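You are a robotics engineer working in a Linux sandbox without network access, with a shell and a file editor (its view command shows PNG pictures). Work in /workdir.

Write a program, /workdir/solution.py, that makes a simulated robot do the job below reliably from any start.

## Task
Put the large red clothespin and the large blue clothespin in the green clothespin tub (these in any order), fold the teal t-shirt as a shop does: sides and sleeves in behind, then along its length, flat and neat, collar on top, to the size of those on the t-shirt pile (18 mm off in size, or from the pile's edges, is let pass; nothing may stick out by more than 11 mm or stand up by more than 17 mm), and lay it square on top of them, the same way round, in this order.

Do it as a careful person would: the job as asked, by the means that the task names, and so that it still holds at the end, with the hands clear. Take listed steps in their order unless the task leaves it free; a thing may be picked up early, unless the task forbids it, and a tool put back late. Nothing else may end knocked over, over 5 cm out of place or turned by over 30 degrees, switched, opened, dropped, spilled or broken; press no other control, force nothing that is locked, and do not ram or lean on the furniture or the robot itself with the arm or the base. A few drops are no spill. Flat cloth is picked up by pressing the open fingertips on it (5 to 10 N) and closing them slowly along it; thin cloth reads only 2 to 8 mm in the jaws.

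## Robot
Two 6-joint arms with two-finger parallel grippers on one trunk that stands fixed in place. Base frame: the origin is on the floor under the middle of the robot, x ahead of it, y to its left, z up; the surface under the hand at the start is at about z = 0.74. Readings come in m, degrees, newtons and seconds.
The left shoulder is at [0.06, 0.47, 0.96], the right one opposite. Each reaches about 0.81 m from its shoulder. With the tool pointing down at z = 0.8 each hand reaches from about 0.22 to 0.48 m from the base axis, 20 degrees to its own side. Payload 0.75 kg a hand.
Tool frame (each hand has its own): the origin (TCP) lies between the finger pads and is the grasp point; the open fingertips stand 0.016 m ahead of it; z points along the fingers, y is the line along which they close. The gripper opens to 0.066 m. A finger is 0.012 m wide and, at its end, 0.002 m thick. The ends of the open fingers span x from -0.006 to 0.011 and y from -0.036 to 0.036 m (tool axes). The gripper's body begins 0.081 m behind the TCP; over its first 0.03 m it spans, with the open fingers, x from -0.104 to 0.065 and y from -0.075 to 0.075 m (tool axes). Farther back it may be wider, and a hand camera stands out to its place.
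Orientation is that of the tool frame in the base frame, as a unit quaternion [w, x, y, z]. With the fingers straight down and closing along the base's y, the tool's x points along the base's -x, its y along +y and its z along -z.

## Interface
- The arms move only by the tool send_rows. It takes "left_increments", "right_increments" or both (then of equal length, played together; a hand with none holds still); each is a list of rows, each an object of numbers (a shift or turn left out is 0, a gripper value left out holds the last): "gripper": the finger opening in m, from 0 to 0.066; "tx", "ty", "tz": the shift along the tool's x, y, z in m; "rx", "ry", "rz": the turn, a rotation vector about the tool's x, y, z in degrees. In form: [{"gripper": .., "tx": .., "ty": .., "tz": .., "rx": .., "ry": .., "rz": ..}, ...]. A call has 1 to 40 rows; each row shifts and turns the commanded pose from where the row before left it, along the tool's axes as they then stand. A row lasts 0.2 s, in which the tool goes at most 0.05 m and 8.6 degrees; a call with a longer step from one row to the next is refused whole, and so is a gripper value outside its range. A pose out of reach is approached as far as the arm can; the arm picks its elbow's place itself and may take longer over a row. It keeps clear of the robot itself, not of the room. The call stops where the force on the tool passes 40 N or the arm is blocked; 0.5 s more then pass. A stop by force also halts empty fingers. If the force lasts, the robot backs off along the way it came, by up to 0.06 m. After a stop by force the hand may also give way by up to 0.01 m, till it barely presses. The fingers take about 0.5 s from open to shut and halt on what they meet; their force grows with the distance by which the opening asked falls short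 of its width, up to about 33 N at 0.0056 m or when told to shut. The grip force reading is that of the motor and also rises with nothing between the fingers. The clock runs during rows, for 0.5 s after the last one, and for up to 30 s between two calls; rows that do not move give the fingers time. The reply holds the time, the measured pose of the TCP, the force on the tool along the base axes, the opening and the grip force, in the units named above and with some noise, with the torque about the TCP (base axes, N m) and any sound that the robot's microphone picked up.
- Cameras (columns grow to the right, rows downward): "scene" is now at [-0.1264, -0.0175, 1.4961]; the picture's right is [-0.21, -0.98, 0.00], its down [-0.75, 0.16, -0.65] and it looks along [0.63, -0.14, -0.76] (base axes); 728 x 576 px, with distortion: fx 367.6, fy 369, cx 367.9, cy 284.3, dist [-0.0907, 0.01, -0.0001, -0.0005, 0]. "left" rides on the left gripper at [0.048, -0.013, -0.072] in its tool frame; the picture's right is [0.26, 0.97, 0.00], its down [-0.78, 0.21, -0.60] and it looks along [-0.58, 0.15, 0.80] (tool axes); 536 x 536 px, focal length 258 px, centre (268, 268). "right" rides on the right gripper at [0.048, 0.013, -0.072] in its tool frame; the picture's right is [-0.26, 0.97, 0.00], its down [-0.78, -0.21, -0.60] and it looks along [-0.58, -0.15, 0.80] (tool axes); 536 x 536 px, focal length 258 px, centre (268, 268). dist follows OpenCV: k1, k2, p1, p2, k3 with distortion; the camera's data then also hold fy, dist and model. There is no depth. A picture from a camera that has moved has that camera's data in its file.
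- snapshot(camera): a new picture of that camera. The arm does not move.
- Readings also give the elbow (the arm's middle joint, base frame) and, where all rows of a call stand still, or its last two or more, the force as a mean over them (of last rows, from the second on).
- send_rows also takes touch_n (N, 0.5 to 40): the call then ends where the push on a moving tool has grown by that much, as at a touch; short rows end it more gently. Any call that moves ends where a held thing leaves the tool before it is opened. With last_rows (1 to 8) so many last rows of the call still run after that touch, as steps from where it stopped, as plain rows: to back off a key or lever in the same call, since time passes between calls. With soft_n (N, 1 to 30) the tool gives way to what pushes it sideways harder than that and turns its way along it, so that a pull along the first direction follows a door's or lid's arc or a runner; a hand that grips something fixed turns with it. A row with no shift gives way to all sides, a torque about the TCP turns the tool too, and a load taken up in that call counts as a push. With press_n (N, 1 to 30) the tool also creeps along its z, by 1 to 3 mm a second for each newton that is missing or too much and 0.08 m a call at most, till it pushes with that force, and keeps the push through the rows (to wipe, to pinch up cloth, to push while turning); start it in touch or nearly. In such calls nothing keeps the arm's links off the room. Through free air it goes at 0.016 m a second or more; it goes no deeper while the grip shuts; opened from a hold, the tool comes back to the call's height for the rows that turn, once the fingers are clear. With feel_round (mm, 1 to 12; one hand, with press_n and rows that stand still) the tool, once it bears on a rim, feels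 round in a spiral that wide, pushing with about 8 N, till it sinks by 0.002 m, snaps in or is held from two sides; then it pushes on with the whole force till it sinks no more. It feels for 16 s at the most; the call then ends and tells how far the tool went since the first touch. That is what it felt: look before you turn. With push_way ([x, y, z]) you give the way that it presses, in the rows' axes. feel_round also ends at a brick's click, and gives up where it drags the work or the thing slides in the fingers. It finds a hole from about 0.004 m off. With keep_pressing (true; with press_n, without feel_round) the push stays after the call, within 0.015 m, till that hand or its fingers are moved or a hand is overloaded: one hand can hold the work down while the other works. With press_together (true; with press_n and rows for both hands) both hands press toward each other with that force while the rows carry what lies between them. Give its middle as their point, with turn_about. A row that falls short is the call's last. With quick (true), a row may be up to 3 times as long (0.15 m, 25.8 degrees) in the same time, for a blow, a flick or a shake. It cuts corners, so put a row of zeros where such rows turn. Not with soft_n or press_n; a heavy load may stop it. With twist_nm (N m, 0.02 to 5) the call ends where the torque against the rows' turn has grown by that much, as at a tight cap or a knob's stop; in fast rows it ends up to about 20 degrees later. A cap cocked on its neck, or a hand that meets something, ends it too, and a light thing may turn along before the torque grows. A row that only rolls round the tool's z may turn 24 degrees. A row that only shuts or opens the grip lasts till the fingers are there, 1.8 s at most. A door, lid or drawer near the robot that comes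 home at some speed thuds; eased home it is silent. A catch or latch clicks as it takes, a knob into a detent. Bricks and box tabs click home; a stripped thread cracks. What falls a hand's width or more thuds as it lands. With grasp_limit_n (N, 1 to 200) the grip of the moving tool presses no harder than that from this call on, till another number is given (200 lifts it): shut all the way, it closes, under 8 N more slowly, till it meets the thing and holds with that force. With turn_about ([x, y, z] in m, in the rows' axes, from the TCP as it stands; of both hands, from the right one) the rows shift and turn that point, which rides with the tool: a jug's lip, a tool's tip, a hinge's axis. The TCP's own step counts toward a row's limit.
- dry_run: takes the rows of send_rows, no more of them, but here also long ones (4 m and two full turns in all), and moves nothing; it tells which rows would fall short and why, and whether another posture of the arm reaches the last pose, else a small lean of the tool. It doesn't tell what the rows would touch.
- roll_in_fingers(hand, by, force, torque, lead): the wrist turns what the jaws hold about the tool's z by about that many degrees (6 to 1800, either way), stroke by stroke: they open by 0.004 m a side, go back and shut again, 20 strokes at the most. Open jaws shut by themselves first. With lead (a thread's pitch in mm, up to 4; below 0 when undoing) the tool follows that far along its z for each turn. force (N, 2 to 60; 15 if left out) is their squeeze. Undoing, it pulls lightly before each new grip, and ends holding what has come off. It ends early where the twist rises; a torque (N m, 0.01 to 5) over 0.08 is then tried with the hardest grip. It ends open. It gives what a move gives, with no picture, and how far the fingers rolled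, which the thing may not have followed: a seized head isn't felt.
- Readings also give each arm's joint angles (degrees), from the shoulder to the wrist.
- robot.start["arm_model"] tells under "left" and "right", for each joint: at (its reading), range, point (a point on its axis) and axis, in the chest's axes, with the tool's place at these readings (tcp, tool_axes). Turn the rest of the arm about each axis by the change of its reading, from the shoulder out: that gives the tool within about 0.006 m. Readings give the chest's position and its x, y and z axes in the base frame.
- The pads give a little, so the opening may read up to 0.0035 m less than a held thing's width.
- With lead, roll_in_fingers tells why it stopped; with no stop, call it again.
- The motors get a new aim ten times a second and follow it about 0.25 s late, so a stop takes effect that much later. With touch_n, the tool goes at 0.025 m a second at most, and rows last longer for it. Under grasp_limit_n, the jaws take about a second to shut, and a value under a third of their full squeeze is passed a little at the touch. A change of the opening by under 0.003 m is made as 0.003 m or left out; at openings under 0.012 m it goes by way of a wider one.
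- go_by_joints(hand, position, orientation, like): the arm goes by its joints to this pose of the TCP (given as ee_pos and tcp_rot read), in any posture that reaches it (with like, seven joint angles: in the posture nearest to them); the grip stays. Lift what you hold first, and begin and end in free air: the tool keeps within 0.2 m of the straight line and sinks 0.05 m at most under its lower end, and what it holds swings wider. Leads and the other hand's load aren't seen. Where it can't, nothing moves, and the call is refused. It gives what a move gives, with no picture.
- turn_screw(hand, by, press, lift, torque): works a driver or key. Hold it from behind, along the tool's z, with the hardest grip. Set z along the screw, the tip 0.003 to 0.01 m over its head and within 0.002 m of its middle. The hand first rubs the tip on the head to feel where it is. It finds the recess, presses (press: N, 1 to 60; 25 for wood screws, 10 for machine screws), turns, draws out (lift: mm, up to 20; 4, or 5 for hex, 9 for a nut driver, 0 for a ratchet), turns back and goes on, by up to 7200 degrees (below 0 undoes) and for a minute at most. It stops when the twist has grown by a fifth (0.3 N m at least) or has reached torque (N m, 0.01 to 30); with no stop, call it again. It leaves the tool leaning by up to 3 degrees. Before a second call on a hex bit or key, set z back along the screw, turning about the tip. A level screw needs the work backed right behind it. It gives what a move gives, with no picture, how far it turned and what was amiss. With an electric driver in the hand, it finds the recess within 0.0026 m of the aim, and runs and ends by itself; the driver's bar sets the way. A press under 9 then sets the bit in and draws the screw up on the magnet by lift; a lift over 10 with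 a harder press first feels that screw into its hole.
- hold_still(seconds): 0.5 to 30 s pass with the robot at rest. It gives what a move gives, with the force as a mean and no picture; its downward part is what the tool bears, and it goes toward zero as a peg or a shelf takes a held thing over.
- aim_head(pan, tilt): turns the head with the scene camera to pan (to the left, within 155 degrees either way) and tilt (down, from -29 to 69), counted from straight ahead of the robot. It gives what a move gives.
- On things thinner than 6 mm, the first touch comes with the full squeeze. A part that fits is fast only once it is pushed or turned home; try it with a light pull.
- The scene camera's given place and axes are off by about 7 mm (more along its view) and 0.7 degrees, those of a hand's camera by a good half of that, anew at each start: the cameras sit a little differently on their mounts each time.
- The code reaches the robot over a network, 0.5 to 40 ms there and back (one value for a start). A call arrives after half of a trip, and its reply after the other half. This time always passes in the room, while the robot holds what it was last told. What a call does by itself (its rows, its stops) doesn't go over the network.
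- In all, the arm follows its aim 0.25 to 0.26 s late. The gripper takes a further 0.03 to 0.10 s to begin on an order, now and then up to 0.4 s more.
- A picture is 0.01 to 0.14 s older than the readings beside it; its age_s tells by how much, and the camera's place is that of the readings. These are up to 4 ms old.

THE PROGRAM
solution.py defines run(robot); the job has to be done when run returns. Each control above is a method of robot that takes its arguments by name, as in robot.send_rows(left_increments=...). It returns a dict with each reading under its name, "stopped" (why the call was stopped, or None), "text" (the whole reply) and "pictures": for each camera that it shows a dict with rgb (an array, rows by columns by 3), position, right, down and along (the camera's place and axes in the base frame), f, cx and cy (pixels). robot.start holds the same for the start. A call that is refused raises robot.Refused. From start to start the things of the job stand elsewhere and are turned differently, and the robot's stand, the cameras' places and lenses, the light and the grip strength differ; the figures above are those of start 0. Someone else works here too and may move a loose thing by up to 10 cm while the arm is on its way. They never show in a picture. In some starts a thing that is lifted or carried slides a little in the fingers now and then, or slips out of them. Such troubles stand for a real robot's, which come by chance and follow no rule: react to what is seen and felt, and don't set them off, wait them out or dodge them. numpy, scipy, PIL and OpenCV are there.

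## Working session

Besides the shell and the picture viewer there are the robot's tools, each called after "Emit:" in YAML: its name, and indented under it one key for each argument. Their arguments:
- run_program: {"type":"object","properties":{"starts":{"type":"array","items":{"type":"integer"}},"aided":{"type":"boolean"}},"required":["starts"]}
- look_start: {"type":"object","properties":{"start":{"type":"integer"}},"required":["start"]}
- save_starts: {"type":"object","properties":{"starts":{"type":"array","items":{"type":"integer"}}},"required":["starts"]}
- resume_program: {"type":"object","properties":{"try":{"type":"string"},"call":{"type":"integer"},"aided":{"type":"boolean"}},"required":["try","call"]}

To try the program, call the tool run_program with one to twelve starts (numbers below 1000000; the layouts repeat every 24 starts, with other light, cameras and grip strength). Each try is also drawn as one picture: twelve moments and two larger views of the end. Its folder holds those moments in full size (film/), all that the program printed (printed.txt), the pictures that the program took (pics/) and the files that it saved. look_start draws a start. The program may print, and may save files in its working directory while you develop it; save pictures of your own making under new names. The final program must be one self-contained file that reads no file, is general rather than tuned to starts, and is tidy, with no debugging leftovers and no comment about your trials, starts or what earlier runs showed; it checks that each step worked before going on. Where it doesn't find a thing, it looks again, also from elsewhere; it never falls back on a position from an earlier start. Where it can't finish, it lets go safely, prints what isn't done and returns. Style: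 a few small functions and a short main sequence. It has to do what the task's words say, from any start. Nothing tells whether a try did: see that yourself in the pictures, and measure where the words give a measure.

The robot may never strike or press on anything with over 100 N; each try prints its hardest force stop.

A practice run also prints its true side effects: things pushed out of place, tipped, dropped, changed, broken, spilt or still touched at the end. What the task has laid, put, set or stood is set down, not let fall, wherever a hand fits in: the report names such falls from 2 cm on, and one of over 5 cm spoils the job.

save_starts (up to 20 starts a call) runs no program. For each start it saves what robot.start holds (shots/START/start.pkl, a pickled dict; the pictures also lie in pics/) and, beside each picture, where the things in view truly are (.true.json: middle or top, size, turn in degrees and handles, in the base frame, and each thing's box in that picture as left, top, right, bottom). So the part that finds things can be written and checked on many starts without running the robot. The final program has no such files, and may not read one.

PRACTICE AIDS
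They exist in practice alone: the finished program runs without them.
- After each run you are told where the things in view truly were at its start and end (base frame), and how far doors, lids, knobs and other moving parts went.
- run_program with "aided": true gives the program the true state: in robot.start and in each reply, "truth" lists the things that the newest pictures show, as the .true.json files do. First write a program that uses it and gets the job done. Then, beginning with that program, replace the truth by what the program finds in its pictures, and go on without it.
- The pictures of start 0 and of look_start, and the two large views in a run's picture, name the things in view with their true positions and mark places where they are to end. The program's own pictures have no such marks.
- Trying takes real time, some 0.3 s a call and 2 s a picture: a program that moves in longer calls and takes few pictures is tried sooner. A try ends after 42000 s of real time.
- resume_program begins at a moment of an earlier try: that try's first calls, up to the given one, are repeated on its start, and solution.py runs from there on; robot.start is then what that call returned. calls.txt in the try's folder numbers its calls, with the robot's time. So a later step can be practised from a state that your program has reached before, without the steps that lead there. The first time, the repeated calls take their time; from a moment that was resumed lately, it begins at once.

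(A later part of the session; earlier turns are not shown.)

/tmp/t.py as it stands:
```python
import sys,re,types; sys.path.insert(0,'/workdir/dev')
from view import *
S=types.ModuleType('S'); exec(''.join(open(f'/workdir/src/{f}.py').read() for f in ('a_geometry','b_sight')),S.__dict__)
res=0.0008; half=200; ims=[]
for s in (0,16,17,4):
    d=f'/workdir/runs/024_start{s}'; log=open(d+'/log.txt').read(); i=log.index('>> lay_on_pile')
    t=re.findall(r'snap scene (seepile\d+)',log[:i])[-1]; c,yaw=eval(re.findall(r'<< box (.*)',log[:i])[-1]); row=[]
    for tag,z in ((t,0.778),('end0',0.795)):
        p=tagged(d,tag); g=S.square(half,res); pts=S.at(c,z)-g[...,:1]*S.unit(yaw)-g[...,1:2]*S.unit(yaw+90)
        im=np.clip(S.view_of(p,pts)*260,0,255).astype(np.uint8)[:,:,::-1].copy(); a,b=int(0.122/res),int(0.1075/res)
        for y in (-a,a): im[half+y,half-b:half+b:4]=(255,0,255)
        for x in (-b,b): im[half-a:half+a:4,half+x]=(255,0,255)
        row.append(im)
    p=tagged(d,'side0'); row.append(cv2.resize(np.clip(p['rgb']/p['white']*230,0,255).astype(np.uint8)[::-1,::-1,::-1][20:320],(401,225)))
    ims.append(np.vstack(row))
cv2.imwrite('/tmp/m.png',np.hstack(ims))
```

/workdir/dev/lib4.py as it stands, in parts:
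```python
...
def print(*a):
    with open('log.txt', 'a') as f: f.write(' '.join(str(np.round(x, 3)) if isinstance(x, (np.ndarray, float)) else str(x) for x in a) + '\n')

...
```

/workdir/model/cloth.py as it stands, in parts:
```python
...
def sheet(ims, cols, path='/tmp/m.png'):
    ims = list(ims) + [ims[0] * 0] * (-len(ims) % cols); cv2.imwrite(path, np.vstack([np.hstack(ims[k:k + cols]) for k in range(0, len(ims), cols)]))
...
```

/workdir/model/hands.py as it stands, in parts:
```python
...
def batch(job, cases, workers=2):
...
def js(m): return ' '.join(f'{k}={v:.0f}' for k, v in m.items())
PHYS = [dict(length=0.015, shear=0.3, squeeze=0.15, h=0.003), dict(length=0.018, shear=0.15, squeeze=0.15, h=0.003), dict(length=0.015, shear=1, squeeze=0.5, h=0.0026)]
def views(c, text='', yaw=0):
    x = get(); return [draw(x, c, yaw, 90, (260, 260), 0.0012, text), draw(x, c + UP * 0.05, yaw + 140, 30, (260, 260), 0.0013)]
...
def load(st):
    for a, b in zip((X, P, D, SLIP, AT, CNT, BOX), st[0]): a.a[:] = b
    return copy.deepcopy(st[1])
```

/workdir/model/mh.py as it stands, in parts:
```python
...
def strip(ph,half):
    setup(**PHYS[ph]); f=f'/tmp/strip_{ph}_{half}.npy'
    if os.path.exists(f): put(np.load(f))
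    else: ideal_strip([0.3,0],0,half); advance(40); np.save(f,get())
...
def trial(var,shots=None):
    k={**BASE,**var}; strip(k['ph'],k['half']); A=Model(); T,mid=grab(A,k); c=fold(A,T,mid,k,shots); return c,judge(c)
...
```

View /tmp/m.png

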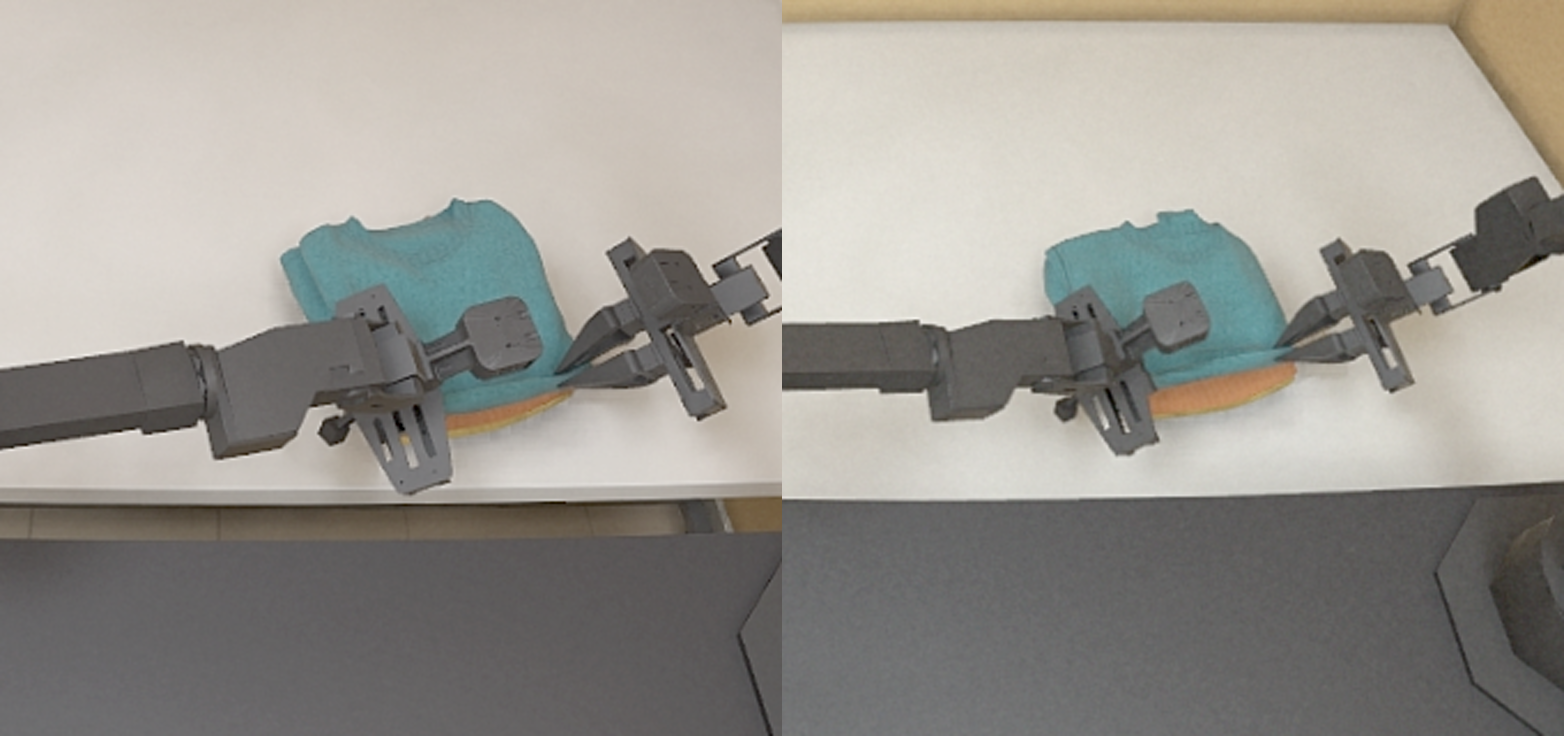

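```bash
cd /workdir; grep -B3 'would meet the other arm' runs/0*_start*/log.txt | cut -c1-330 | tail -24; echo; grep -B3 'leant on' runs/02[2-4]_start*/log.txt | cut -c1-260 | tail -24; echo; grep -B2 '!!' runs/024_start*/log.txt | cut -c1-290 | tail -50
```

```text
runs/019_start5/log.txt:   !! left hand out of reach, approached as far as the arm can: row 1 (row 1: the arm would meet the other arm; short by 0.012 m and 1.0 degrees)
runs/019_start5/log.txt-contact {'left': 0.0}
runs/019_start5/log.txt-#95 t=183.9 r=1610 l [0.343 0.104 0.856] [-98   0   1] err=[ 46  40 110] F=[-4.3, 6.4, -0.2] w=0.0565
runs/019_start5/log.txt:   !! left hand out of reach, approached as far as the arm can: row 1 (row 1: the arm would meet the other arm; short by 0.04 m and 4.0 degrees)
runs/019_start5/log.txt-#96 t=185.1 r=1629 l [0.342 0.104 0.856] [-98   0   1] err=[ 45  40 110] F=[-6.2, 8.2, 1.2] w=0.0475
runs/019_start5/log.txt:   !! left hand out of reach, approached as far as the arm can: row 1 (row 1: the arm would meet the other arm; short by 0.041 m and 4.0 degrees)
runs/019_start5/log.txt-#97 t=186.4 r=1648 l [0.343 0.103 0.856] [-98   0   1] err=[ 46  39 110] F=[-2.4, 3.7, 1.7] w=0.0365
runs/019_start5/log.txt:   !! left hand out of reach, approached as far as the arm can: row 1 (row 1: the arm would meet the other arm; short by 0.04 m and 4.0 degrees)
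runs/019_start5/log.txt-#98 t=187.1 r=1658 l [0.342 0.103 0.856] [-98   0   0] err=[ 45  39 110] F=[-4.0, 6.4, -0.4] w=0.0246
runs/019_start5/log.txt:   !! left hand out of reach, approached as far as the arm can: row 1 (row 1: the arm would meet the other arm; short by 0.041 m and 4.0 degrees)
--
runs/019_start5/log.txt-hang 0.232 span 0.02
runs/019_start5/log.txt-#100 t=187.9 r=1671 l [0.341 0.101 0.849] [-101   -6    0] err=[-5  5 24] F=[-7.0, 8.0, 0.5] w=0.0246
runs/019_start5/log.txt-#100 t=187.9 r=1671 r [0.29  0.067 0.765] [-102    5   20] err=[-29 -31 -60] F=[-4.1, -9.5, 2.8] w=0.0037
runs/019_start5/log.txt:   !! right hand out of reach, approached as far as the arm can: row 1 (row 1: the arm would meet the other arm; short by 0.017 m and 2.0 degrees)
--
runs/023_start6/log.txt-#202 t=393.2 r=3324 l [ 0.281 -0.095  0.952] [-72  19 -41] err=[0 0 0] F=[2.7, -8.6, -3.4] w=0.066
runs/023_start6/log.txt->> push_pile [[[0.409, -0.264, 0.0], 19.359], [[0.526, -0.58, 0.0], 22.62], 22]
runs/023_start6/log.txt-#203 t=397.9 r=3327 r [ 0.359 -0.153  0.885] [-57   7 -18] err=[-109  289    6] F=[-11.5, -14.1, 0.0] w=0.0642
runs/023_start6/log.txt:   !! right hand out of reach, approached as far as the arm can: row 21 (row 21: the arm would meet the other arm; short by 0.011 m and 7.0 degrees) | the right forearm leant on something, up to 14 N
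runs/023_start6/log.txt-#204 t=399.3 r=3328 r [ 0.36  -0.152  0.885] [-57   7 -17] err=[-109  290    6] F=[-3.8, -3.7, 4.5] w=0.0642
runs/023_start6/log.txt:   !! right hand out of reach, approached as far as the arm can: row 2 (row 2: the arm would meet the other arm; short by 0.016 m and 1.0 degrees) | the right forearm leant on something, up to 14 N
runs/023_start6/log.txt-#205 t=400.2 r=3329 r [ 0.36  -0.152  0.884] [-57   7 -17] err=[-108  291    5] F=[-4.0, -4.4, 4.6] w=0.0642
runs/023_start6/log.txt:   !! right hand out of reach, approached as far as the arm can: row 2 (row 2: the arm would meet the other arm; short by 0.017 m and 2.0 degrees) | the right forearm leant on something, up to 5 N

runs/023_start4/log.txt-#95 t=185.4 r=1401 r [0.328 0.106 0.756] [13 48 10] err=[ 5 -8 -8] F=[2.8, 8.6, 2.5] w=0.0074
runs/023_start4/log.txt:   !! the right wrist leant on something, up to 4 N
runs/023_start4/log.txt-#96 t=190.7 r=1517 l [0.444 0.145 0.767] [-166  -17   -2] err=[ -8   7 -15] F=[5.5, -2.6, 5.3] w=0.0598
runs/023_start4/log.txt:   !! the right wrist leant on something, up to 6 N
runs/023_start4/log.txt-#97 snap left takemiddleL0 
runs/023_start4/log.txt-<< offset [-0.007, -0.001, -0.0]
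runs/023_start4/log.txt-#98 t=192.7 r=1570 l [0.446 0.131 0.765] [-166  -14   -4] err=[ 4 -1 17] F=[1.0, 0.4, 29.1] w=0.0102
runs/023_start4/log.txt:   !! the right wrist leant on something, up to 5 N
--
runs/023_start4/log.txt->> lay_on_pile [-76.856, [[0.387, -0.261, 0.0], 22.932]]
runs/023_start4/log.txt-#99 t=199.9 r=1773 l [ 0.482 -0.143  1.023] [-77  31 -53] err=[  3   0 -38] F=[-10.7, 14.7, -3.6] w=0.0062
runs/023_start4/log.txt-#99 t=199.9 r=1773 r [ 0.539 -0.268  1.056] [113 -17  41] err=[  4   5 -10] F=[-19.6, -2.3, -5.7] w=0.007
runs/023_start4/log.txt:   !! the right wrist leant on something, up to 6 N
--
runs/023_start6/log.txt-#202 t=393.2 r=3324 l [ 0.281 -0.095  0.952] [-72  19 -41] err=[0 0 0] F=[2.7, -8.6, -3.4] w=0.066
runs/023_start6/log.txt->> push_pile [[[0.409, -0.264, 0.0], 19.359], [[0.526, -0.58, 0.0], 22.62], 22]
runs/023_start6/log.txt-#203 t=397.9 r=3327 r [ 0.359 -0.153  0.885] [-57   7 -18] err=[-109  289    6] F=[-11.5, -14.1, 0.0] w=0.0642
runs/023_start6/log.txt:   !! right hand out of reach, approached as far as the arm can: row 21 (row 21: the arm would meet the other arm; short by 0.011 m and 7.0 degrees) | the right forearm leant on something, up to 14 N
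runs/023_start6/log.txt-#204 t=399.3 r=3328 r [ 0.36  -0.152  0.885] [-57   7 -17] err=[-109  290    6] F=[-3.8, -3.7, 4.5] w=0.0642
runs/023_start6/log.txt:   !! right hand out of reach, approached as far as the arm can: row 2 (row 2: the arm would meet the other arm; short by 0.016 m and 1.0 degrees) | the right forearm leant on something, up to 14 N
runs/023_start6/log.txt-#205 t=400.2 r=3329 r [ 0.36  -0.152  0.884] [-57   7 -17] err=[-108  291    5] F=[-4.0, -4.4, 4.6] w=0.0642
runs/023_start6/log.txt:   !! right hand out of reach, approached as far as the arm can: row 2 (row 2: the arm would meet the other arm; short by 0.017 m and 2.0 degrees) | the right forearm leant on something, up to 5 N
runs/023_start6/log.txt-#206 t=402.5 r=3343 r [ 0.379 -0.18   0.791] [-68   9 -20] err=[-90 263 -88] F=[-0.3, -2.1, -0.2] w=0.0642
runs/023_start6/log.txt:   !! the right forearm leant on something, up to 12 N | stopped in row 10 (right hand): the force on the tool passed its limit at 49 N (the readings are from after the stop); the commanded pose is now the measured one

runs/024_start10/log.txt-#56 t=94.4 r=465 l [0.57  0.215 0.759] [-27   1  -1] err=[ 6 -6 17] F=[-10.7, 4.5, 18.5] w=0.0133
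runs/024_start10/log.txt-#56 t=94.4 r=465 r [ 0.588 -0.077  0.761] [36 14 11] err=[ 2  9 14] F=[6.8, 5.9, 8.7] w=0.0139
runs/024_start10/log.txt:   !! right hand out of reach, approached as far as the arm can: row 6 (row 6: joint 2 at its end (1 is at the shoulder); short by 0.003 m and 0.0 degrees)
--
runs/024_start3/log.txt-<< locate [[0.244, 0.276, 0.0], 78]
runs/024_start3/log.txt-#13 t=17.1 r=18 l [0.248 0.273 0.766] [-103    1   -1] err=[  5  -6 -66] F=[1.7, -0.7, 3.3] w=0.044
runs/024_start3/log.txt:   !! left hand out of reach, approached as far as the arm can: row 4 (row 4: the arm would meet the robot's body; short by 0.005 m and 0.0 degrees)
--
runs/024_start6/log.txt-#180 t=364.7 r=2449 l [0.662 0.023 0.781] [-37  51 -38] err=[-18  -1  36] F=[-4.8, 0.6, 9.4] w=0.041
runs/024_start6/log.txt-#180 t=364.7 r=2449 r [ 0.371 -0.209  0.773] [40  0  0] err=[ 2  4 34] F=[1.0, 0.8, 2.5] w=0.041
runs/024_start6/log.txt:   !! left hand out of reach, approached as far as the arm can: row 1 (row 1: joint 2 at its end (1 is at the shoulder); short by 0.021 m and 0.0 degrees)
runs/024_start6/log.txt-#181 t=365.6 r=2453 l [0.662 0.023 0.78 ] [-37  51 -38] err=[-18  -1  35] F=[-3.6, -0.9, 9.5] w=0.041
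runs/024_start6/log.txt-#181 t=365.6 r=2453 r [ 0.37  -0.21   0.763] [40  0  1] err=[ 1  3 24] F=[0.9, 1.6, 3.5] w=0.041
runs/024_start6/log.txt:   !! left hand out of reach, approached as far as the arm can: row 2 (row 2: joint 2 at its end (1 is at the shoulder); short by 0.011 m and 0.0 degrees)
runs/024_start6/log.txt-#182 t=367.1 r=2464 l [0.662 0.025 0.778] [-36  51 -37] err=[-17   0  33] F=[-4.1, -0.1, 9.1] w=0.0319
runs/024_start6/log.txt-#182 t=367.1 r=2464 r [ 0.369 -0.21   0.758] [40  0  0] err=[ 0  2 19] F=[-3.7, -2.4, 10.9] w=0.0312
runs/024_start6/log.txt:   !! left hand out of reach, approached as far as the arm can: row 2 (row 2: joint 2 at its end (1 is at the shoulder); short by 0.013 m and 0.0 degrees)
runs/024_start6/log.txt-#183 t=368.9 r=2479 l [0.662 0.024 0.778] [-36  51 -37] err=[-17   0  33] F=[-3.5, 0.4, 8.4] w=0.0
runs/024_start6/log.txt-#183 t=368.9 r=2479 r [ 0.375 -0.206  0.758] [40  2  1] err=[ 6  7 18] F=[-9.7, -7.0, 34.9] w=0.0042
runs/024_start6/log.txt:   !! left hand out of reach, approached as far as the arm can: row 2 (row 2: joint 2 at its end (1 is at the shoulder); short by 0.037 m and 2.0 degrees)
--
runs/024_start6/log.txt-#184 t=369.6 r=2485 r [ 0.375 -0.206  0.757] [40  2  1] err=[0 0 0] F=[-9.5, -7.6, 35.0] w=0.0042
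runs/024_start6/log.txt-#185 t=370.3 r=2490 l [0.662 0.024 0.778] [-36  51 -37] err=[-17   0  -9] F=[-3.0, 0.0, 7.5] w=0.0148
runs/024_start6/log.txt:   !! left hand out of reach, approached as far as the arm can: row 1 (row 1: joint 2 at its end (1 is at the shoulder); short by 0.014 m and 1.0 degrees)
runs/024_start6/log.txt-#186 t=371.5 r=2500 l [0.662 0.022 0.779] [-37  51 -38] err=[-17  -2  -8] F=[-4.5, -0.6, 9.3] w=0.049
runs/024_start6/log.txt:   !! left hand out of reach, approached as far as the arm can: row 2 (row 2: joint 2 at its end (1 is at the shoulder); short by 0.017 m and 1.0 degrees)
runs/024_start6/log.txt-#187 t=372.2 r=2506 l [0.662 0.022 0.779] [-37  51 -38] err=[0 0 1] F=[-4.8, -0.8, 7.6] w=0.049
runs/024_start6/log.txt-#188 t=372.9 r=2511 l [0.662 0.022 0.779] [-37  51 -38] err=[-17  -2  40] F=[-4.2, -0.8, 7.8] w=0.049
runs/024_start6/log.txt:   !! left hand out of reach, approached as far as the arm can: row 1 (row 1: joint 2 at its end (1 is at the shoulder); short by 0.017 m and 1.0 degrees)
runs/024_start6/log.txt-#189 t=373.9 r=2518 l [0.662 0.022 0.779] [-37  51 -38] err=[-17  -2  40] F=[-4.2, -1.1, 8.0] w=0.049
runs/024_start6/log.txt:   !! left hand out of reach, approached as far as the arm can: row 2 (row 2: joint 2 at its end (1 is at the shoulder); short by 0.013 m and 0.0 degrees)
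runs/024_start6/log.txt-#190 t=374.8 r=2524 l [0.662 0.022 0.78 ] [-37  51 -38] err=[-17  -2  41] F=[-2.3, -0.5, 4.1] w=0.0369
runs/024_start6/log.txt:   !! left hand out of reach, approached as far as the arm can: row 2 (row 2: joint 2 at its end (1 is at the shoulder); short by 0.016 m and 0.0 degrees)
runs/024_start6/log.txt-#191 t=375.9 r=2531 l [0.662 0.022 0.779] [-37  51 -38] err=[-17  -2  40] F=[-1.4, -0.8, 4.1] w=0.0
runs/024_start6/log.txt:   !! left hand out of reach, approached as far as the arm can: row 2 (row 2: joint 2 at its end (1 is at the shoulder); short by 0.043 m and 1.0 degrees)
runs/024_start6/log.txt-#192 t=376.6 r=2536 l [0.662 0.022 0.779] [-37  51 -38] err=[0 0 0] F=[-2.5, -1.0, 3.6] w=0.0
runs/024_start6/log.txt-#193 t=377.3 r=2541 l [0.664 0.023 0.78 ] [-37  51 -38] err=[-16  -1  -7] F=[-1.9, 0.0, 5.8] w=0.0148
runs/024_start6/log.txt:   !! left hand out of reach, approached as far as the arm can: row 1 (row 1: joint 2 at its end (1 is at the shoulder); short by 0.013 m and 1.0 degrees)
runs/024_start6/log.txt-#194 t=378.4 r=2549 l [0.665 0.025 0.779] [-37  51 -38] err=[-15   1  -8] F=[-4.4, -0.6, 9.5] w=0.0559
runs/024_start6/log.txt:   !! left hand out of reach, approached as far as the arm can: row 2 (row 2: joint 2 at its end (1 is at the shoulder); short by 0.015 m and 1.0 degrees)
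runs/024_start6/log.txt-#195 t=379.1 r=2554 l [0.665 0.025 0.779] [-37  51 -38] err=[0 0 0] F=[-5.2, -0.5, 9.8] w=0.0559
runs/024_start6/log.txt-#196 t=379.9 r=2559 l [0.665 0.025 0.779] [-37  51 -38] err=[-14   1  47] F=[-4.4, 0.7, 8.2] w=0.0559
runs/024_start6/log.txt:   !! left hand out of reach, approached as far as the arm can: row 1 (row 1: joint 2 at its end (1 is at the shoulder); short by 0.017 m and 1.0 degrees)
runs/024_start6/log.txt-#197 t=380.8 r=2565 l [0.665 0.025 0.779] [-37  51 -38] err=[-14   1  47] F=[-5.2, -0.5, 7.7] w=0.0559
runs/024_start6/log.txt:   !! left hand out of reach, approached as far as the arm can: row 2 (row 2: joint 2 at its end (1 is at the shoulder); short by 0.011 m and 0.0 degrees)
runs/024_start6/log.txt-#198 t=382.2 r=2574 l [0.665 0.025 0.779] [-37  51 -38] err=[-14   1  47] F=[-3.7, -0.5, 8.2] w=0.0422
runs/024_start6/log.txt:   !! left hand out of reach, approached as far as the arm can: row 2 (row 2: joint 2 at its end (1 is at the shoulder); short by 0.019 m and 0.0 degrees)
runs/024_start6/log.txt-#199 t=383.3 r=2583 l [0.666 0.027 0.78 ] [-36  52 -38] err=[-13   3  48] F=[-2.0, -0.2, 4.7] w=0.0061
runs/024_start6/log.txt:   !! left hand out of reach, approached as far as the arm can: row 2 (row 2: joint 2 at its end (1 is at the shoulder); short by 0.023 m and 1.0 degrees)
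```

```bash
cd /workdir/model; export OMP_NUM_THREADS=1 OPENBLAS_NUM_THREADS=1; python3 - <<'E'
s=open('hands.py').read()
if 'muc=0.9' not in s:
    s=s.replace("dict(length=0.015, shear=1, squeeze=0.5, h=0.0026)]","dict(length=0.015, shear=1, squeeze=0.5, h=0.0026),\n        dict(length=0.014, shear=0.3, squeeze=0.15, h=0.0026, muc=0.9, mut=0.8, mup=0.9), dict(length=0.016, shear=0.15, squeeze=0.15, h=0.0026, muc=0.35, mut=0.7, mup=0.7)]")
    open('hands.py','w').write(s)
E
cat > /tmp/r.py <<'E'
import sys; sys.path.insert(0,'/workdir/model')
from mh import *
t=time.time()
for ph in (3,4):
    for half in (0.092,0.098,0.104): strip(ph,half)
cases=[dict(ph=ph,half=half,inset=ins,wider=w,upper=0.238,roll=22,lean=32,p0=36,p1=14) for ph in (3,4) for half in (0.092,0.098,0.104) for ins in (0.036,0.048,0.056,0.064) for w in (0.012,0.022)]
def job(var):
    c,r=trial(var); return r,views(c,f"{var['ph']} h{var['half']} i{var['inset']} w{var['wider']}")[0]
out=batch(job,cases)
for v,(r,im) in zip(cases,out): print(v['ph'],v['half'],v['inset'],v['wider'],js(r))
sheet([cv2.resize(im,None,fx=0.77,fy=0.77,interpolation=cv2.INTER_AREA) for r,im in out],8); print(time.time()-t)
E
python3 /tmp/r.py
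```

```text
3 0.092 0.036 0.012 W=196 Wx=206 L=235 Lx=244 sL=1 sR=9 sN=2 sF=7 cu=1 cv=-7 top=37 up=11
3 0.092 0.036 0.022 W=200 Wx=211 L=234 Lx=240 sL=4 sR=7 sN=1 sF=5 cu=0 cv=-4 top=37 up=10
3 0.092 0.048 0.012 W=191 Wx=198 L=233 Lx=241 sL=6 sR=1 sN=2 sF=6 cu=0 cv=-1 top=39 up=11
3 0.092 0.048 0.022 W=192 Wx=197 L=234 Lx=239 sL=3 sR=2 sN=1 sF=4 cu=0 cv=-2 top=37 up=10
3 0.092 0.056 0.012 W=183 Wx=186 L=230 Lx=241 sL=1 sR=2 sN=2 sF=9 cu=2 cv=-1 top=42 up=13
3 0.092 0.056 0.022 W=182 Wx=192 L=233 Lx=243 sL=3 sR=7 sN=2 sF=8 cu=2 cv=-3 top=43 up=14
3 0.092 0.064 0.012 W=180 Wx=184 L=228 Lx=240 sL=2 sR=2 sN=2 sF=10 cu=2 cv=0 top=44 up=14
3 0.092 0.064 0.022 W=182 Wx=189 L=231 Lx=244 sL=6 sR=1 sN=3 sF=10 cu=2 cv=0 top=40 up=9
3 0.098 0.036 0.012 W=212 Wx=233 L=231 Lx=241 sL=9 sR=12 sN=2 sF=8 cu=-2 cv=2 top=46 up=23
3 0.098 0.036 0.022 W=224 Wx=246 L=238 Lx=243 sL=11 sR=11 sN=2 sF=3 cu=-2 cv=0 top=43 up=22
3 0.098 0.048 0.012 W=206 Wx=211 L=232 Lx=243 sL=2 sR=3 sN=3 sF=8 cu=0 cv=2 top=36 up=10
3 0.098 0.048 0.022 W=211 Wx=222 L=233 Lx=240 sL=6 sR=5 sN=1 sF=6 cu=-1 cv=1 top=38 up=11
3 0.098 0.056 0.012 W=197 Wx=204 L=227 Lx=243 sL=3 sR=4 sN=3 sF=13 cu=0 cv=0 top=43 up=14
3 0.098 0.056 0.022 W=199 Wx=204 L=232 Lx=243 sL=3 sR=2 sN=3 sF=8 cu=0 cv=0 top=38 up=11
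3 0.098 0.064 0.012 W=194 Wx=204 L=225 Lx=242 sL=4 sR=6 sN=2 sF=15 cu=3 cv=0 top=42 up=13
3 0.098 0.064 0.022 W=196 Wx=204 L=232 Lx=243 sL=3 sR=5 sN=3 sF=8 cu=2 cv=0 top=39 up=10
3 0.104 0.036 0.012 W=230 Wx=244 L=236 Lx=241 sL=8 sR=6 sN=1 sF=4 cu=0 cv=0 top=37 up=15
3 0.104 0.036 0.022 W=230 Wx=241 L=236 Lx=243 sL=6 sR=5 sN=1 sF=6 cu=0 cv=2 top=34 up=13
3 0.104 0.048 0.012 W=214 Wx=220 L=230 Lx=244 sL=3 sR=3 sN=3 sF=11 cu=0 cv=4 top=39 up=12
3 0.104 0.048 0.022 W=217 Wx=220 L=233 Lx=240 sL=2 sR=1 sN=2 sF=5 cu=0 cv=0 top=36 up=10
3 0.104 0.056 0.012 W=212 Wx=215 L=232 Lx=243 sL=1 sR=2 sN=3 sF=8 cu=2 cv=-0 top=36 up=8
3 0.104 0.056 0.022 W=216 Wx=221 L=227 Lx=244 sL=3 sR=2 sN=4 sF=13 cu=1 cv=2 top=35 up=8
3 0.104 0.064 0.012 W=212 Wx=215 L=233 Lx=246 sL=2 sR=2 sN=4 sF=9 cu=3 cv=-0 top=38 up=12
3 0.104 0.064 0.022 W=213 Wx=217 L=232 Lx=243 sL=3 sR=1 sN=3 sF=8 cu=2 cv=-0 top=37 up=10
4 0.092 0.036 0.012 W=202 Wx=216 L=237 Lx=243 sL=8 sR=6 sN=3 sF=3 cu=-2 cv=-2 top=36 up=10
4 0.092 0.036 0.022 W=207 Wx=226 L=238 Lx=242 sL=12 sR=7 sN=1 sF=3 cu=-1 cv=3 top=37 up=13
4 0.092 0.048 0.012 W=199 Wx=210 L=236 Lx=241 sL=6 sR=5 sN=1 sF=4 cu=-0 cv=3 top=35 up=9
4 0.092 0.048 0.022 W=201 Wx=214 L=238 Lx=241 sL=7 sR=6 sN=1 sF=2 cu=-2 cv=1 top=33 up=9
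4 0.092 0.056 0.012 W=192 Wx=195 L=235 Lx=241 sL=1 sR=2 sN=2 sF=4 cu=-0 cv=-4 top=35 up=9
4 0.092 0.056 0.022 W=195 Wx=201 L=236 Lx=239 sL=3 sR=3 sN=1 sF=2 cu=-2 cv=-2 top=35 up=10
4 0.092 0.064 0.012 W=189 Wx=192 L=237 Lx=241 sL=1 sR=2 sN=2 sF=2 cu=-0 cv=-2 top=35 up=9
4 0.092 0.064 0.022 W=195 Wx=202 L=233 Lx=245 sL=2 sR=5 sN=2 sF=10 cu=2 cv=1 top=38 up=10
4 0.098 0.036 0.012 W=212 Wx=223 L=236 Lx=241 sL=4 sR=7 sN=3 sF=2 cu=-2 cv=-4 top=34 up=11
4 0.098 0.036 0.022 W=215 Wx=228 L=238 Lx=239 sL=6 sR=7 sN=1 sF=0 cu=-4 cv=-4 top=34 up=12
4 0.098 0.048 0.012 W=208 Wx=219 L=235 Lx=240 sL=3 sR=8 sN=1 sF=4 cu=0 cv=-2 top=34 up=10
4 0.098 0.048 0.022 W=218 Wx=233 L=237 Lx=240 sL=7 sR=8 sN=1 sF=2 cu=-2 cv=2 top=34 up=9
4 0.098 0.056 0.012 W=211 Wx=225 L=234 Lx=242 sL=9 sR=5 sN=3 sF=5 cu=-3 cv=2 top=41 up=15
4 0.098 0.056 0.022 W=217 Wx=228 L=236 Lx=242 sL=5 sR=6 sN=3 sF=3 cu=-4 cv=1 top=38 up=13
4 0.098 0.064 0.012 W=202 Wx=205 L=239 Lx=244 sL=2 sR=1 sN=1 sF=4 cu=0 cv=-0 top=35 up=11
4 0.098 0.064 0.022 W=202 Wx=207 L=238 Lx=244 sL=3 sR=2 sN=2 sF=4 cu=1 cv=0 top=37 up=12
4 0.104 0.036 0.012 W=228 Wx=237 L=237 Lx=240 sL=5 sR=4 sN=1 sF=2 cu=-2 cv=-2 top=35 up=12
4 0.104 0.036 0.022 W=235 Wx=249 L=237 Lx=241 sL=8 sR=6 sN=1 sF=3 cu=-2 cv=-2 top=34 up=12
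4 0.104 0.048 0.012 W=223 Wx=235 L=237 Lx=240 sL=4 sR=8 sN=1 sF=2 cu=-1 cv=-0 top=35 up=13
4 0.104 0.048 0.022 W=225 Wx=236 L=239 Lx=241 sL=6 sR=5 sN=1 sF=1 cu=-2 cv=3 top=36 up=14
4 0.104 0.056 0.012 W=220 Wx=224 L=237 Lx=242 sL=2 sR=2 sN=1 sF=4 cu=0 cv=-4 top=36 up=12
4 0.104 0.056 0.022 W=224 Wx=232 L=236 Lx=244 sL=5 sR=3 sN=2 sF=6 cu=1 cv=-1 top=37 up=12
4 0.104 0.064 0.012 W=218 Wx=223 L=235 Lx=247 sL=3 sR=2 sN=3 sF=9 cu=2 cv=-0 top=36 up=10
4 0.104 0.064 0.022 W=226 Wx=234 L=236 Lx=246 sL=4 sR=4 sN=2 sF=8 cu=2 cv=1 top=35 up=13
281.29986095428467
```

```bash
cd /workdir; cat > /tmp/c.py <<'E'
import re,numpy as np
def unit(a): return np.array([np.cos(np.radians(a)),np.sin(np.radians(a)),0])
for s in (0,3,4,5,7,10,15,16,17):
    log=open(f'/workdir/runs/024_start{s}/log.txt').read()
    strip=np.array(eval(re.search(r"'strip': (\[.*?\])",log)[1]))
    for tag in ('zold','zfree'):
        m=re.search(rf'snap scene {tag} own=(\[\[.*?\]\]) neck=(\[.*?\])',log); own=np.array(eval(m[1])+[eval(m[2])])
        e=re.search(rf'EDGES {tag} near \[(.*?)\] far \[(.*?)\]',log); near,far=(np.array(x.split(),int) for x in e.groups())
        v=((own-strip)@unit(10)*1000).astype(int); u=((own-strip)@unit(-80)*1000).astype(int)
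        hs=sorted(v[:2]); 
        print(s,tag,'hem edges',near[0],far[0],'H v',v[:2],'u',u[:2],'| mid',near[3],far[3],'| sh',near[6],far[6],'neck v',v[4],'u',u[4],'S v',v[2:4],'u',u[2:4])
E
python3 /tmp/c.py; grep -h -A8 '>> fold_sides' runs/024_start16/log.txt | cut -c1-200
```

```text
0 zold hem edges -100 86 H v [ 29 -27] u [-238 -229] | mid -94 96 | sh -81 100 neck v 13 u 239 S v [ 77 -62] u [126 147]
0 zfree hem edges -110 93 H v [ 33 -43] u [-239 -236] | mid -93 95 | sh -81 102 neck v 15 u 237 S v [ 81 -65] u [121 144]
3 zold hem edges -101 85 H v [ 11 -50] u [-230 -229] | mid -88 102 | sh -65 110 neck v 15 u 239 S v [ 33 -50] u [ 95 157]
3 zfree hem edges -141 93 H v [  10 -123] u [-230 -226] | mid -126 102 | sh -102 117 neck v 12 u 238 S v [-43 -49] u [ 98 160]
4 zold hem edges -102 99 H v [ 47 -43] u [-234 -224] | mid -91 105 | sh -75 104 neck v 10 u 242 S v [ 48 -57] u [103 144]
4 zfree hem edges -108 107 H v [ 38 -90] u [-237 -221] | mid -101 105 | sh -93 106 neck v 14 u 236 S v [ 18 -58] u [105 142]
5 zold hem edges -110 101 H v [ 30 -47] u [-239 -228] | mid -101 107 | sh -85 107 neck v 19 u 240 S v [ 67 -61] u [122 148]
5 zfree hem edges -108 103 H v [ 30 -45] u [-235 -226] | mid -101 104 | sh -85 108 neck v 19 u 240 S v [ 68 -62] u [122 149]
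7 zold hem edges -100 96 H v [ 25 -35] u [-241 -233] | mid -90 98 | sh -79 109 neck v 14 u 237 S v [ 76 -59] u [102 151]
7 zfree hem edges -98 102 H v [ 23 -37] u [-240 -231] | mid -98 100 | sh -87 110 neck v 15 u 236 S v [ 55 -57] u [109 151]
10 zold hem edges -90 91 H v [ 31 -20] u [-246 -246] | mid -90 86 | sh -82 96 neck v 10 u 228 S v [ 86 -62] u [116 141]
10 zfree hem edges -116 100 H v [ 35 -80] u [-244 -247] | mid -112 102 | sh -105 107 neck v 11 u 226 S v [ 35 -49] u [114 139]
15 zold hem edges -108 90 H v [ 39 -41] u [-236 -228] | mid -91 103 | sh -74 107 neck v 14 u 238 S v [ 68 -54] u [110 150]
15 zfree hem edges -122 96 H v [ 41 -65] u [-237 -229] | mid -106 102 | sh -97 114 neck v 14 u 236 S v [ 25 -52] u [113 150]
16 zold hem edges -107 89 H v [ 28 -53] u [-229 -230] | mid -96 101 | sh -84 107 neck v 11 u 239 S v [ 51 -48] u [106 155]
16 zfree hem edges -99 94 H v [ 32 -56] u [-228 -231] | mid -95 98 | sh -80 109 neck v 14 u 237 S v [ 58 -53] u [104 158]
17 zold hem edges -100 92 H v [ 37 -25] u [-242 -235] | mid -94 102 | sh -84 114 neck v 20 u 235 S v [ 55 -45] u [115 149]
17 zfree hem edges -102 98 H v [ 37 -25] u [-242 -235] | mid -94 100 | sh -84 119 neck v 18 u 233 S v [ 55 -46] u [115 149]
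>> fold_sides [{'left': 0.57, 'near': 0.285, 'strip': [0.4, 0.14, 0.0], 'y': 0.0}, 'pic']
<< hem_angle [-90, 0.003]
<< fold_lines [[0.422, 0.223, 0.0], -88.961, [0.427, -0.25, 0.0]]
>> pinch ['pic', {'left': [0.506, 0.208, 0.0], 'right': [0.517, -0.219, 0.0]}, {'left': -88.961, 'right': 91.039}, 0.003]
#70 t=130.4 r=686 l [0.505 0.205 0.785] [-88  -1  -1] err=[-1 -1  2] F=[-5.8, 4.0, 1.8] w=0.0409
#70 t=130.4 r=686 r [ 0.518 -0.215  0.787] [90  0  1] err=[0 2 4] F=[-0.8, -0.7, 2.9] w=0.0409
#71 snap left takefarfoldL0 
<< offset [-0.0, 0.003, -0.0]
#72 snap right takefarfoldR0 
```

```bash
cd /workdir; python3 - <<'E'
import json,glob
for s in (13,14):
  for f in glob.glob(f'/workdir/shots/{s}/pics/*scene*.true.json'):
    j=json.load(open(f)); j=j if isinstance(j,list) else j['things']
    for t in j:
        if 'teal' not in t['name'] and 'pin' not in t['name']: print(s,t)
E
cat dev/t.py dev/fake.py; tail -c 1500 runs/024_start16/printed.txt
```

```text
13 {'name': 'peg tub', 'top': [0.545, 0.276, 0.744], 'size': [0.124, 0.094], 'yaw': -82.0}
13 {'name': 'folded orange t-shirt', 'centre': [0.413, -0.352, 0.771], 'size': [0.215, 0.244, 0.021], 'yaw': -119.0, 'tilt': 0, 'foot_top_z': [0.761, 0.781], 'box': [520, 211, 633, 321]}
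13 {'name': 'folded yellow t-shirt', 'centre': [0.423, -0.349, 0.75], 'size': [0.215, 0.244, 0.021], 'yaw': -122.0, 'tilt': 0, 'foot_top_z': [0.738, 0.762], 'box': [515, 219, 592, 322]}
14 {'name': 'peg tub', 'top': [0.592, 0.271, 0.744], 'size': [0.124, 0.094], 'yaw': -51.0}
14 {'name': 'folded orange t-shirt', 'centre': [0.453, -0.384, 0.771], 'size': [0.215, 0.244, 0.021], 'yaw': -64.0, 'tilt': 0, 'foot_top_z': [0.761, 0.781], 'box': [428, 237, 532, 314]}
14 {'name': 'folded yellow t-shirt', 'centre': [0.46, -0.376, 0.75], 'size': [0.215, 0.244, 0.021], 'yaw': -66.0, 'tilt': 0, 'foot_top_z': [0.738, 0.762], 'box': [424, 260, 514, 318]}
"""Dry run of the shirt stages with made-up pictures: python3 dev/t.py [layout ...]"""
import sys,glob,os; sys.path[:0]=['/workdir','/workdir/dev']
from fake import *
from view import tagged
import solution as S, cv2
os.makedirs('/tmp/dry',exist_ok=True); os.chdir('/tmp/dry'); open('log.txt','w').close()
S.offset=lambda *a: np.zeros(3)
real=lambda t,s=0: tagged(f'/workdir/runs/020_start{s}',t)
base=real('flat')
def synth(poly,pile=None,Y=0):
    p=dict(base); im=np.zeros_like(p['rgb']); im[:]=p['white'].astype(np.uint8)
    if pile is not None:
        q=np.array([pile+S.unit(Y)[:2]*a*0.114+S.unit(Y+90)[:2]*b*0.104 for a,b in ((1,1),(1,-1),(-1,-1),(-1,1))])
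        cv2.fillPoly(im,[(S.project(p,np.c_[q,np.full(4,0.78)])*16).astype(np.int32)],(225,115,50),shift=4)
    uv=S.project(p,np.c_[poly,np.full(len(poly),0.745)]); cv2.fillPoly(im,[(uv*16).astype(np.int32)],(70,150,150),shift=4)
    p['rgb']=im; return p
half=[(0,0.172),(0.26,0.172),(0.255,0.2),(0.36,0.25),(0.415,0.165),(0.447,0.1075),(0.48,0.055),(0.466,0.02)]
sh=np.array(half+[(u,-v) for u,v in half[::-1]])
def place(uv,o,a): return np.array(o)+uv[:,:1]*S.unit(a)[:2]+uv[:,1:]*S.unit(a+90)[:2]
X=float(os.environ.get('X',0.4))
def script():
    strip=lambda: place(np.c_[sh[:,0]-0.238,sh[:,1].clip(-0.103,0.103)],[X,0.14],S.STRIP_ANGLE)
    pk=np.c_[np.maximum(sh[:,0],0.238)-0.36,np.clip(sh[:,1],-0.1075,0.1075)]
    return dict(layout=[real('heap'),real('lay1'),real('flat'),real('R')], spread=[synth(np.array([[0.38,0.38],[0.33,0.1],[0.36,-0.02],[0.42,0.0],[0.5,-0.02],[0.5,0.1]]))],
      foldontopile=[synth(strip())], seepile=[synth(strip(),[0.48,-0.52],0)]*2+[synth(strip(),[0.45,-0.35],18),synth(strip(),[max(0.415,X-0.045),-0.205],14)]+[synth(place(pk,[0.48,-0.52],0))]*3, widths=[synth(strip())]*9, packet=[synth(place(pk,[0.415,-0.2],14))]*9, init=[real('start')])
class F(Fake):
    def snapshot(s,camera):
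        f=sys._getframe(1)
        while f.f_code.co_name in ('call','look','_new_look','wrapped'): f=f.f_back
        q=s.pics.get(f.f_code.co_name.replace('_',''),[]) if camera=='scene' else []
        return {'pictures':{camera:q.pop(0) if q else base}}
    def send_rows(s,**k):
        k0=k; n=max(len(v) for v in k.values())
        for i in range(n):
            r=Fake.send_rows(s,**{a:v[i:i+1] for a,v in k.items()}); r['t']=round(r['t']-0.5*(i<n-1),1)
            P=[]
            for h in S.HANDS:
                R=Rot.from_quat(np.roll(r[h+'_tcp_rot'],-1)); P.append(r[h+'_ee_pos']+R.apply(BODY))
            d=S.cKDTree(P[0]).query(P[1])[0].min()
            if d<0.02: print('CLOSE',round(d,3),r['t'],np.round(r['left_ee_pos'],3))
        for h in S.HANDS:
            if r[h+'_grip_width']==0.004: r[h+'_grip_width']=0.007
        return r
BODY=np.array([[x,y,z] for x in np.linspace(-0.104,0.065,18) for y in np.linspace(-0.075,0.075,7) for z in (-0.081,-0.111) if abs(y)<0.03 or abs(x)<0.035])
S.stow_pin=S.carry_tub=lambda *a: None
S.find=lambda *a: (None,(np.zeros(3),0))
for N in [int(a) for a in sys.argv[1:]] or [0]:
    R=F(N,{}); 
    if hasattr(S,'experiment'):
        S.DEV.layout=N; S.experiment(); del S.experiment
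    R.pics=script(); R.start['pictures']['scene']=base; S.run(R); print(N,R.r['t'])
"""Run solution.py against a kinematic stand-in that replays given pictures."""
import sys, pickle, json, os, numpy as np
sys.path.insert(0,'/workdir/dev'); from cam import load
from scipy.spatial.transform import Rotation as Rot
class Fake:
    class Refused(Exception): pass
    def __init__(s,n,pics):
        s.start=pickle.load(open(f'/workdir/shots/{n}/start.pkl','rb')); s.truth=json.load(open(f'/workdir/shots/{n}/pics/000_scene.true.json'))['things']
        s.start['truth']=s.truth; s.r=dict(s.start); s.pics=pics; s.rows=0; s.tag=None
    def aim_head(s,**k): return s.r
    def send_rows(s,**k):
        s.r=dict(s.r); s.r['stopped']=None; s.r['text']=''
        for h in ('left','right'):
            rows=k.get(h+'_increments',[]); assert len(rows)<=40
            p=np.array(s.r[h+'_ee_pos'],float); R=Rot.from_quat(np.roll(s.r[h+'_tcp_rot'],-1))
            for row in rows:
                t=[row.get(a,0) for a in ('tx','ty','tz')]; w=[row.get(a,0) for a in ('rx','ry','rz')]
                assert np.linalg.norm(t)<=0.05 and np.linalg.norm(w)<=8.6,(t,w)
                p=p+R.apply(t); R=R*Rot.from_rotvec(w,degrees=True)
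                if 'gripper' in row: assert 0<=row['gripper']<=0.066; s.r[h+'_grip_width']=max(row['gripper'],0.004)
                sh=np.array([0.06,0.47 if h=='left' else -0.47,0.96]); d=np.linalg.norm(p-R.apply([0,0,0.2])-sh)
                if d>0.596: print('FAR',h,np.round(p,3),round(d,3))
                w=p-R.apply([0,0,0.2])-sh; yw=np.degrees(np.arctan2(w[1],w[0])); el=np.degrees(np.arcsin(w[2]/d)-np.arccos(min((d*d-0.0035)/(0.6*d),1)))
                F=Rot.from_euler('ZY',[yw,-(90+el)],degrees=True)*Rot.from_matrix(np.diag([-1.,1,-1])); q=(F.inv()*R).as_euler('ZYZ',degrees=True)
                if abs(q[0])>135 or q[1]<12 or q[1]>122 or abs(q[2])>171: print('WRIST',h,np.round(p,3),np.round(q),'t',s.r['t'])
                body=p+R.apply([[x,y,-0.081] for x in (-0.104,0.065) for y in (-0.075,0.075)])
                if body[:,2].min()<0.742: print('LOW',h,np.round(p,3),round(body[:,2].min(),3))
                if ((body[:,0]<0.17)&(body[:,2]<0.835)).any(): print('PLATE',h,np.round(p,3))
            s.r[h+'_ee_pos']=list(p); s.r[h+'_tcp_rot']=list(np.roll(R.as_quat(),1))
        s.rows+=max(len(v) for a,v in k.items() if a.endswith('increments')); s.r['t']=round(s.r['t']+0.5+0.2*max(len(v) for a,v in k.items() if a.endswith('increments')),1)
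        return s.r
    def snapshot(s,camera):
        tag=sys._getframe(2).f_locals.get('tag')
        p,tr=s.pics(camera,tag)
        return {'pictures':{camera:p},'truth':tr or s.truth}
```

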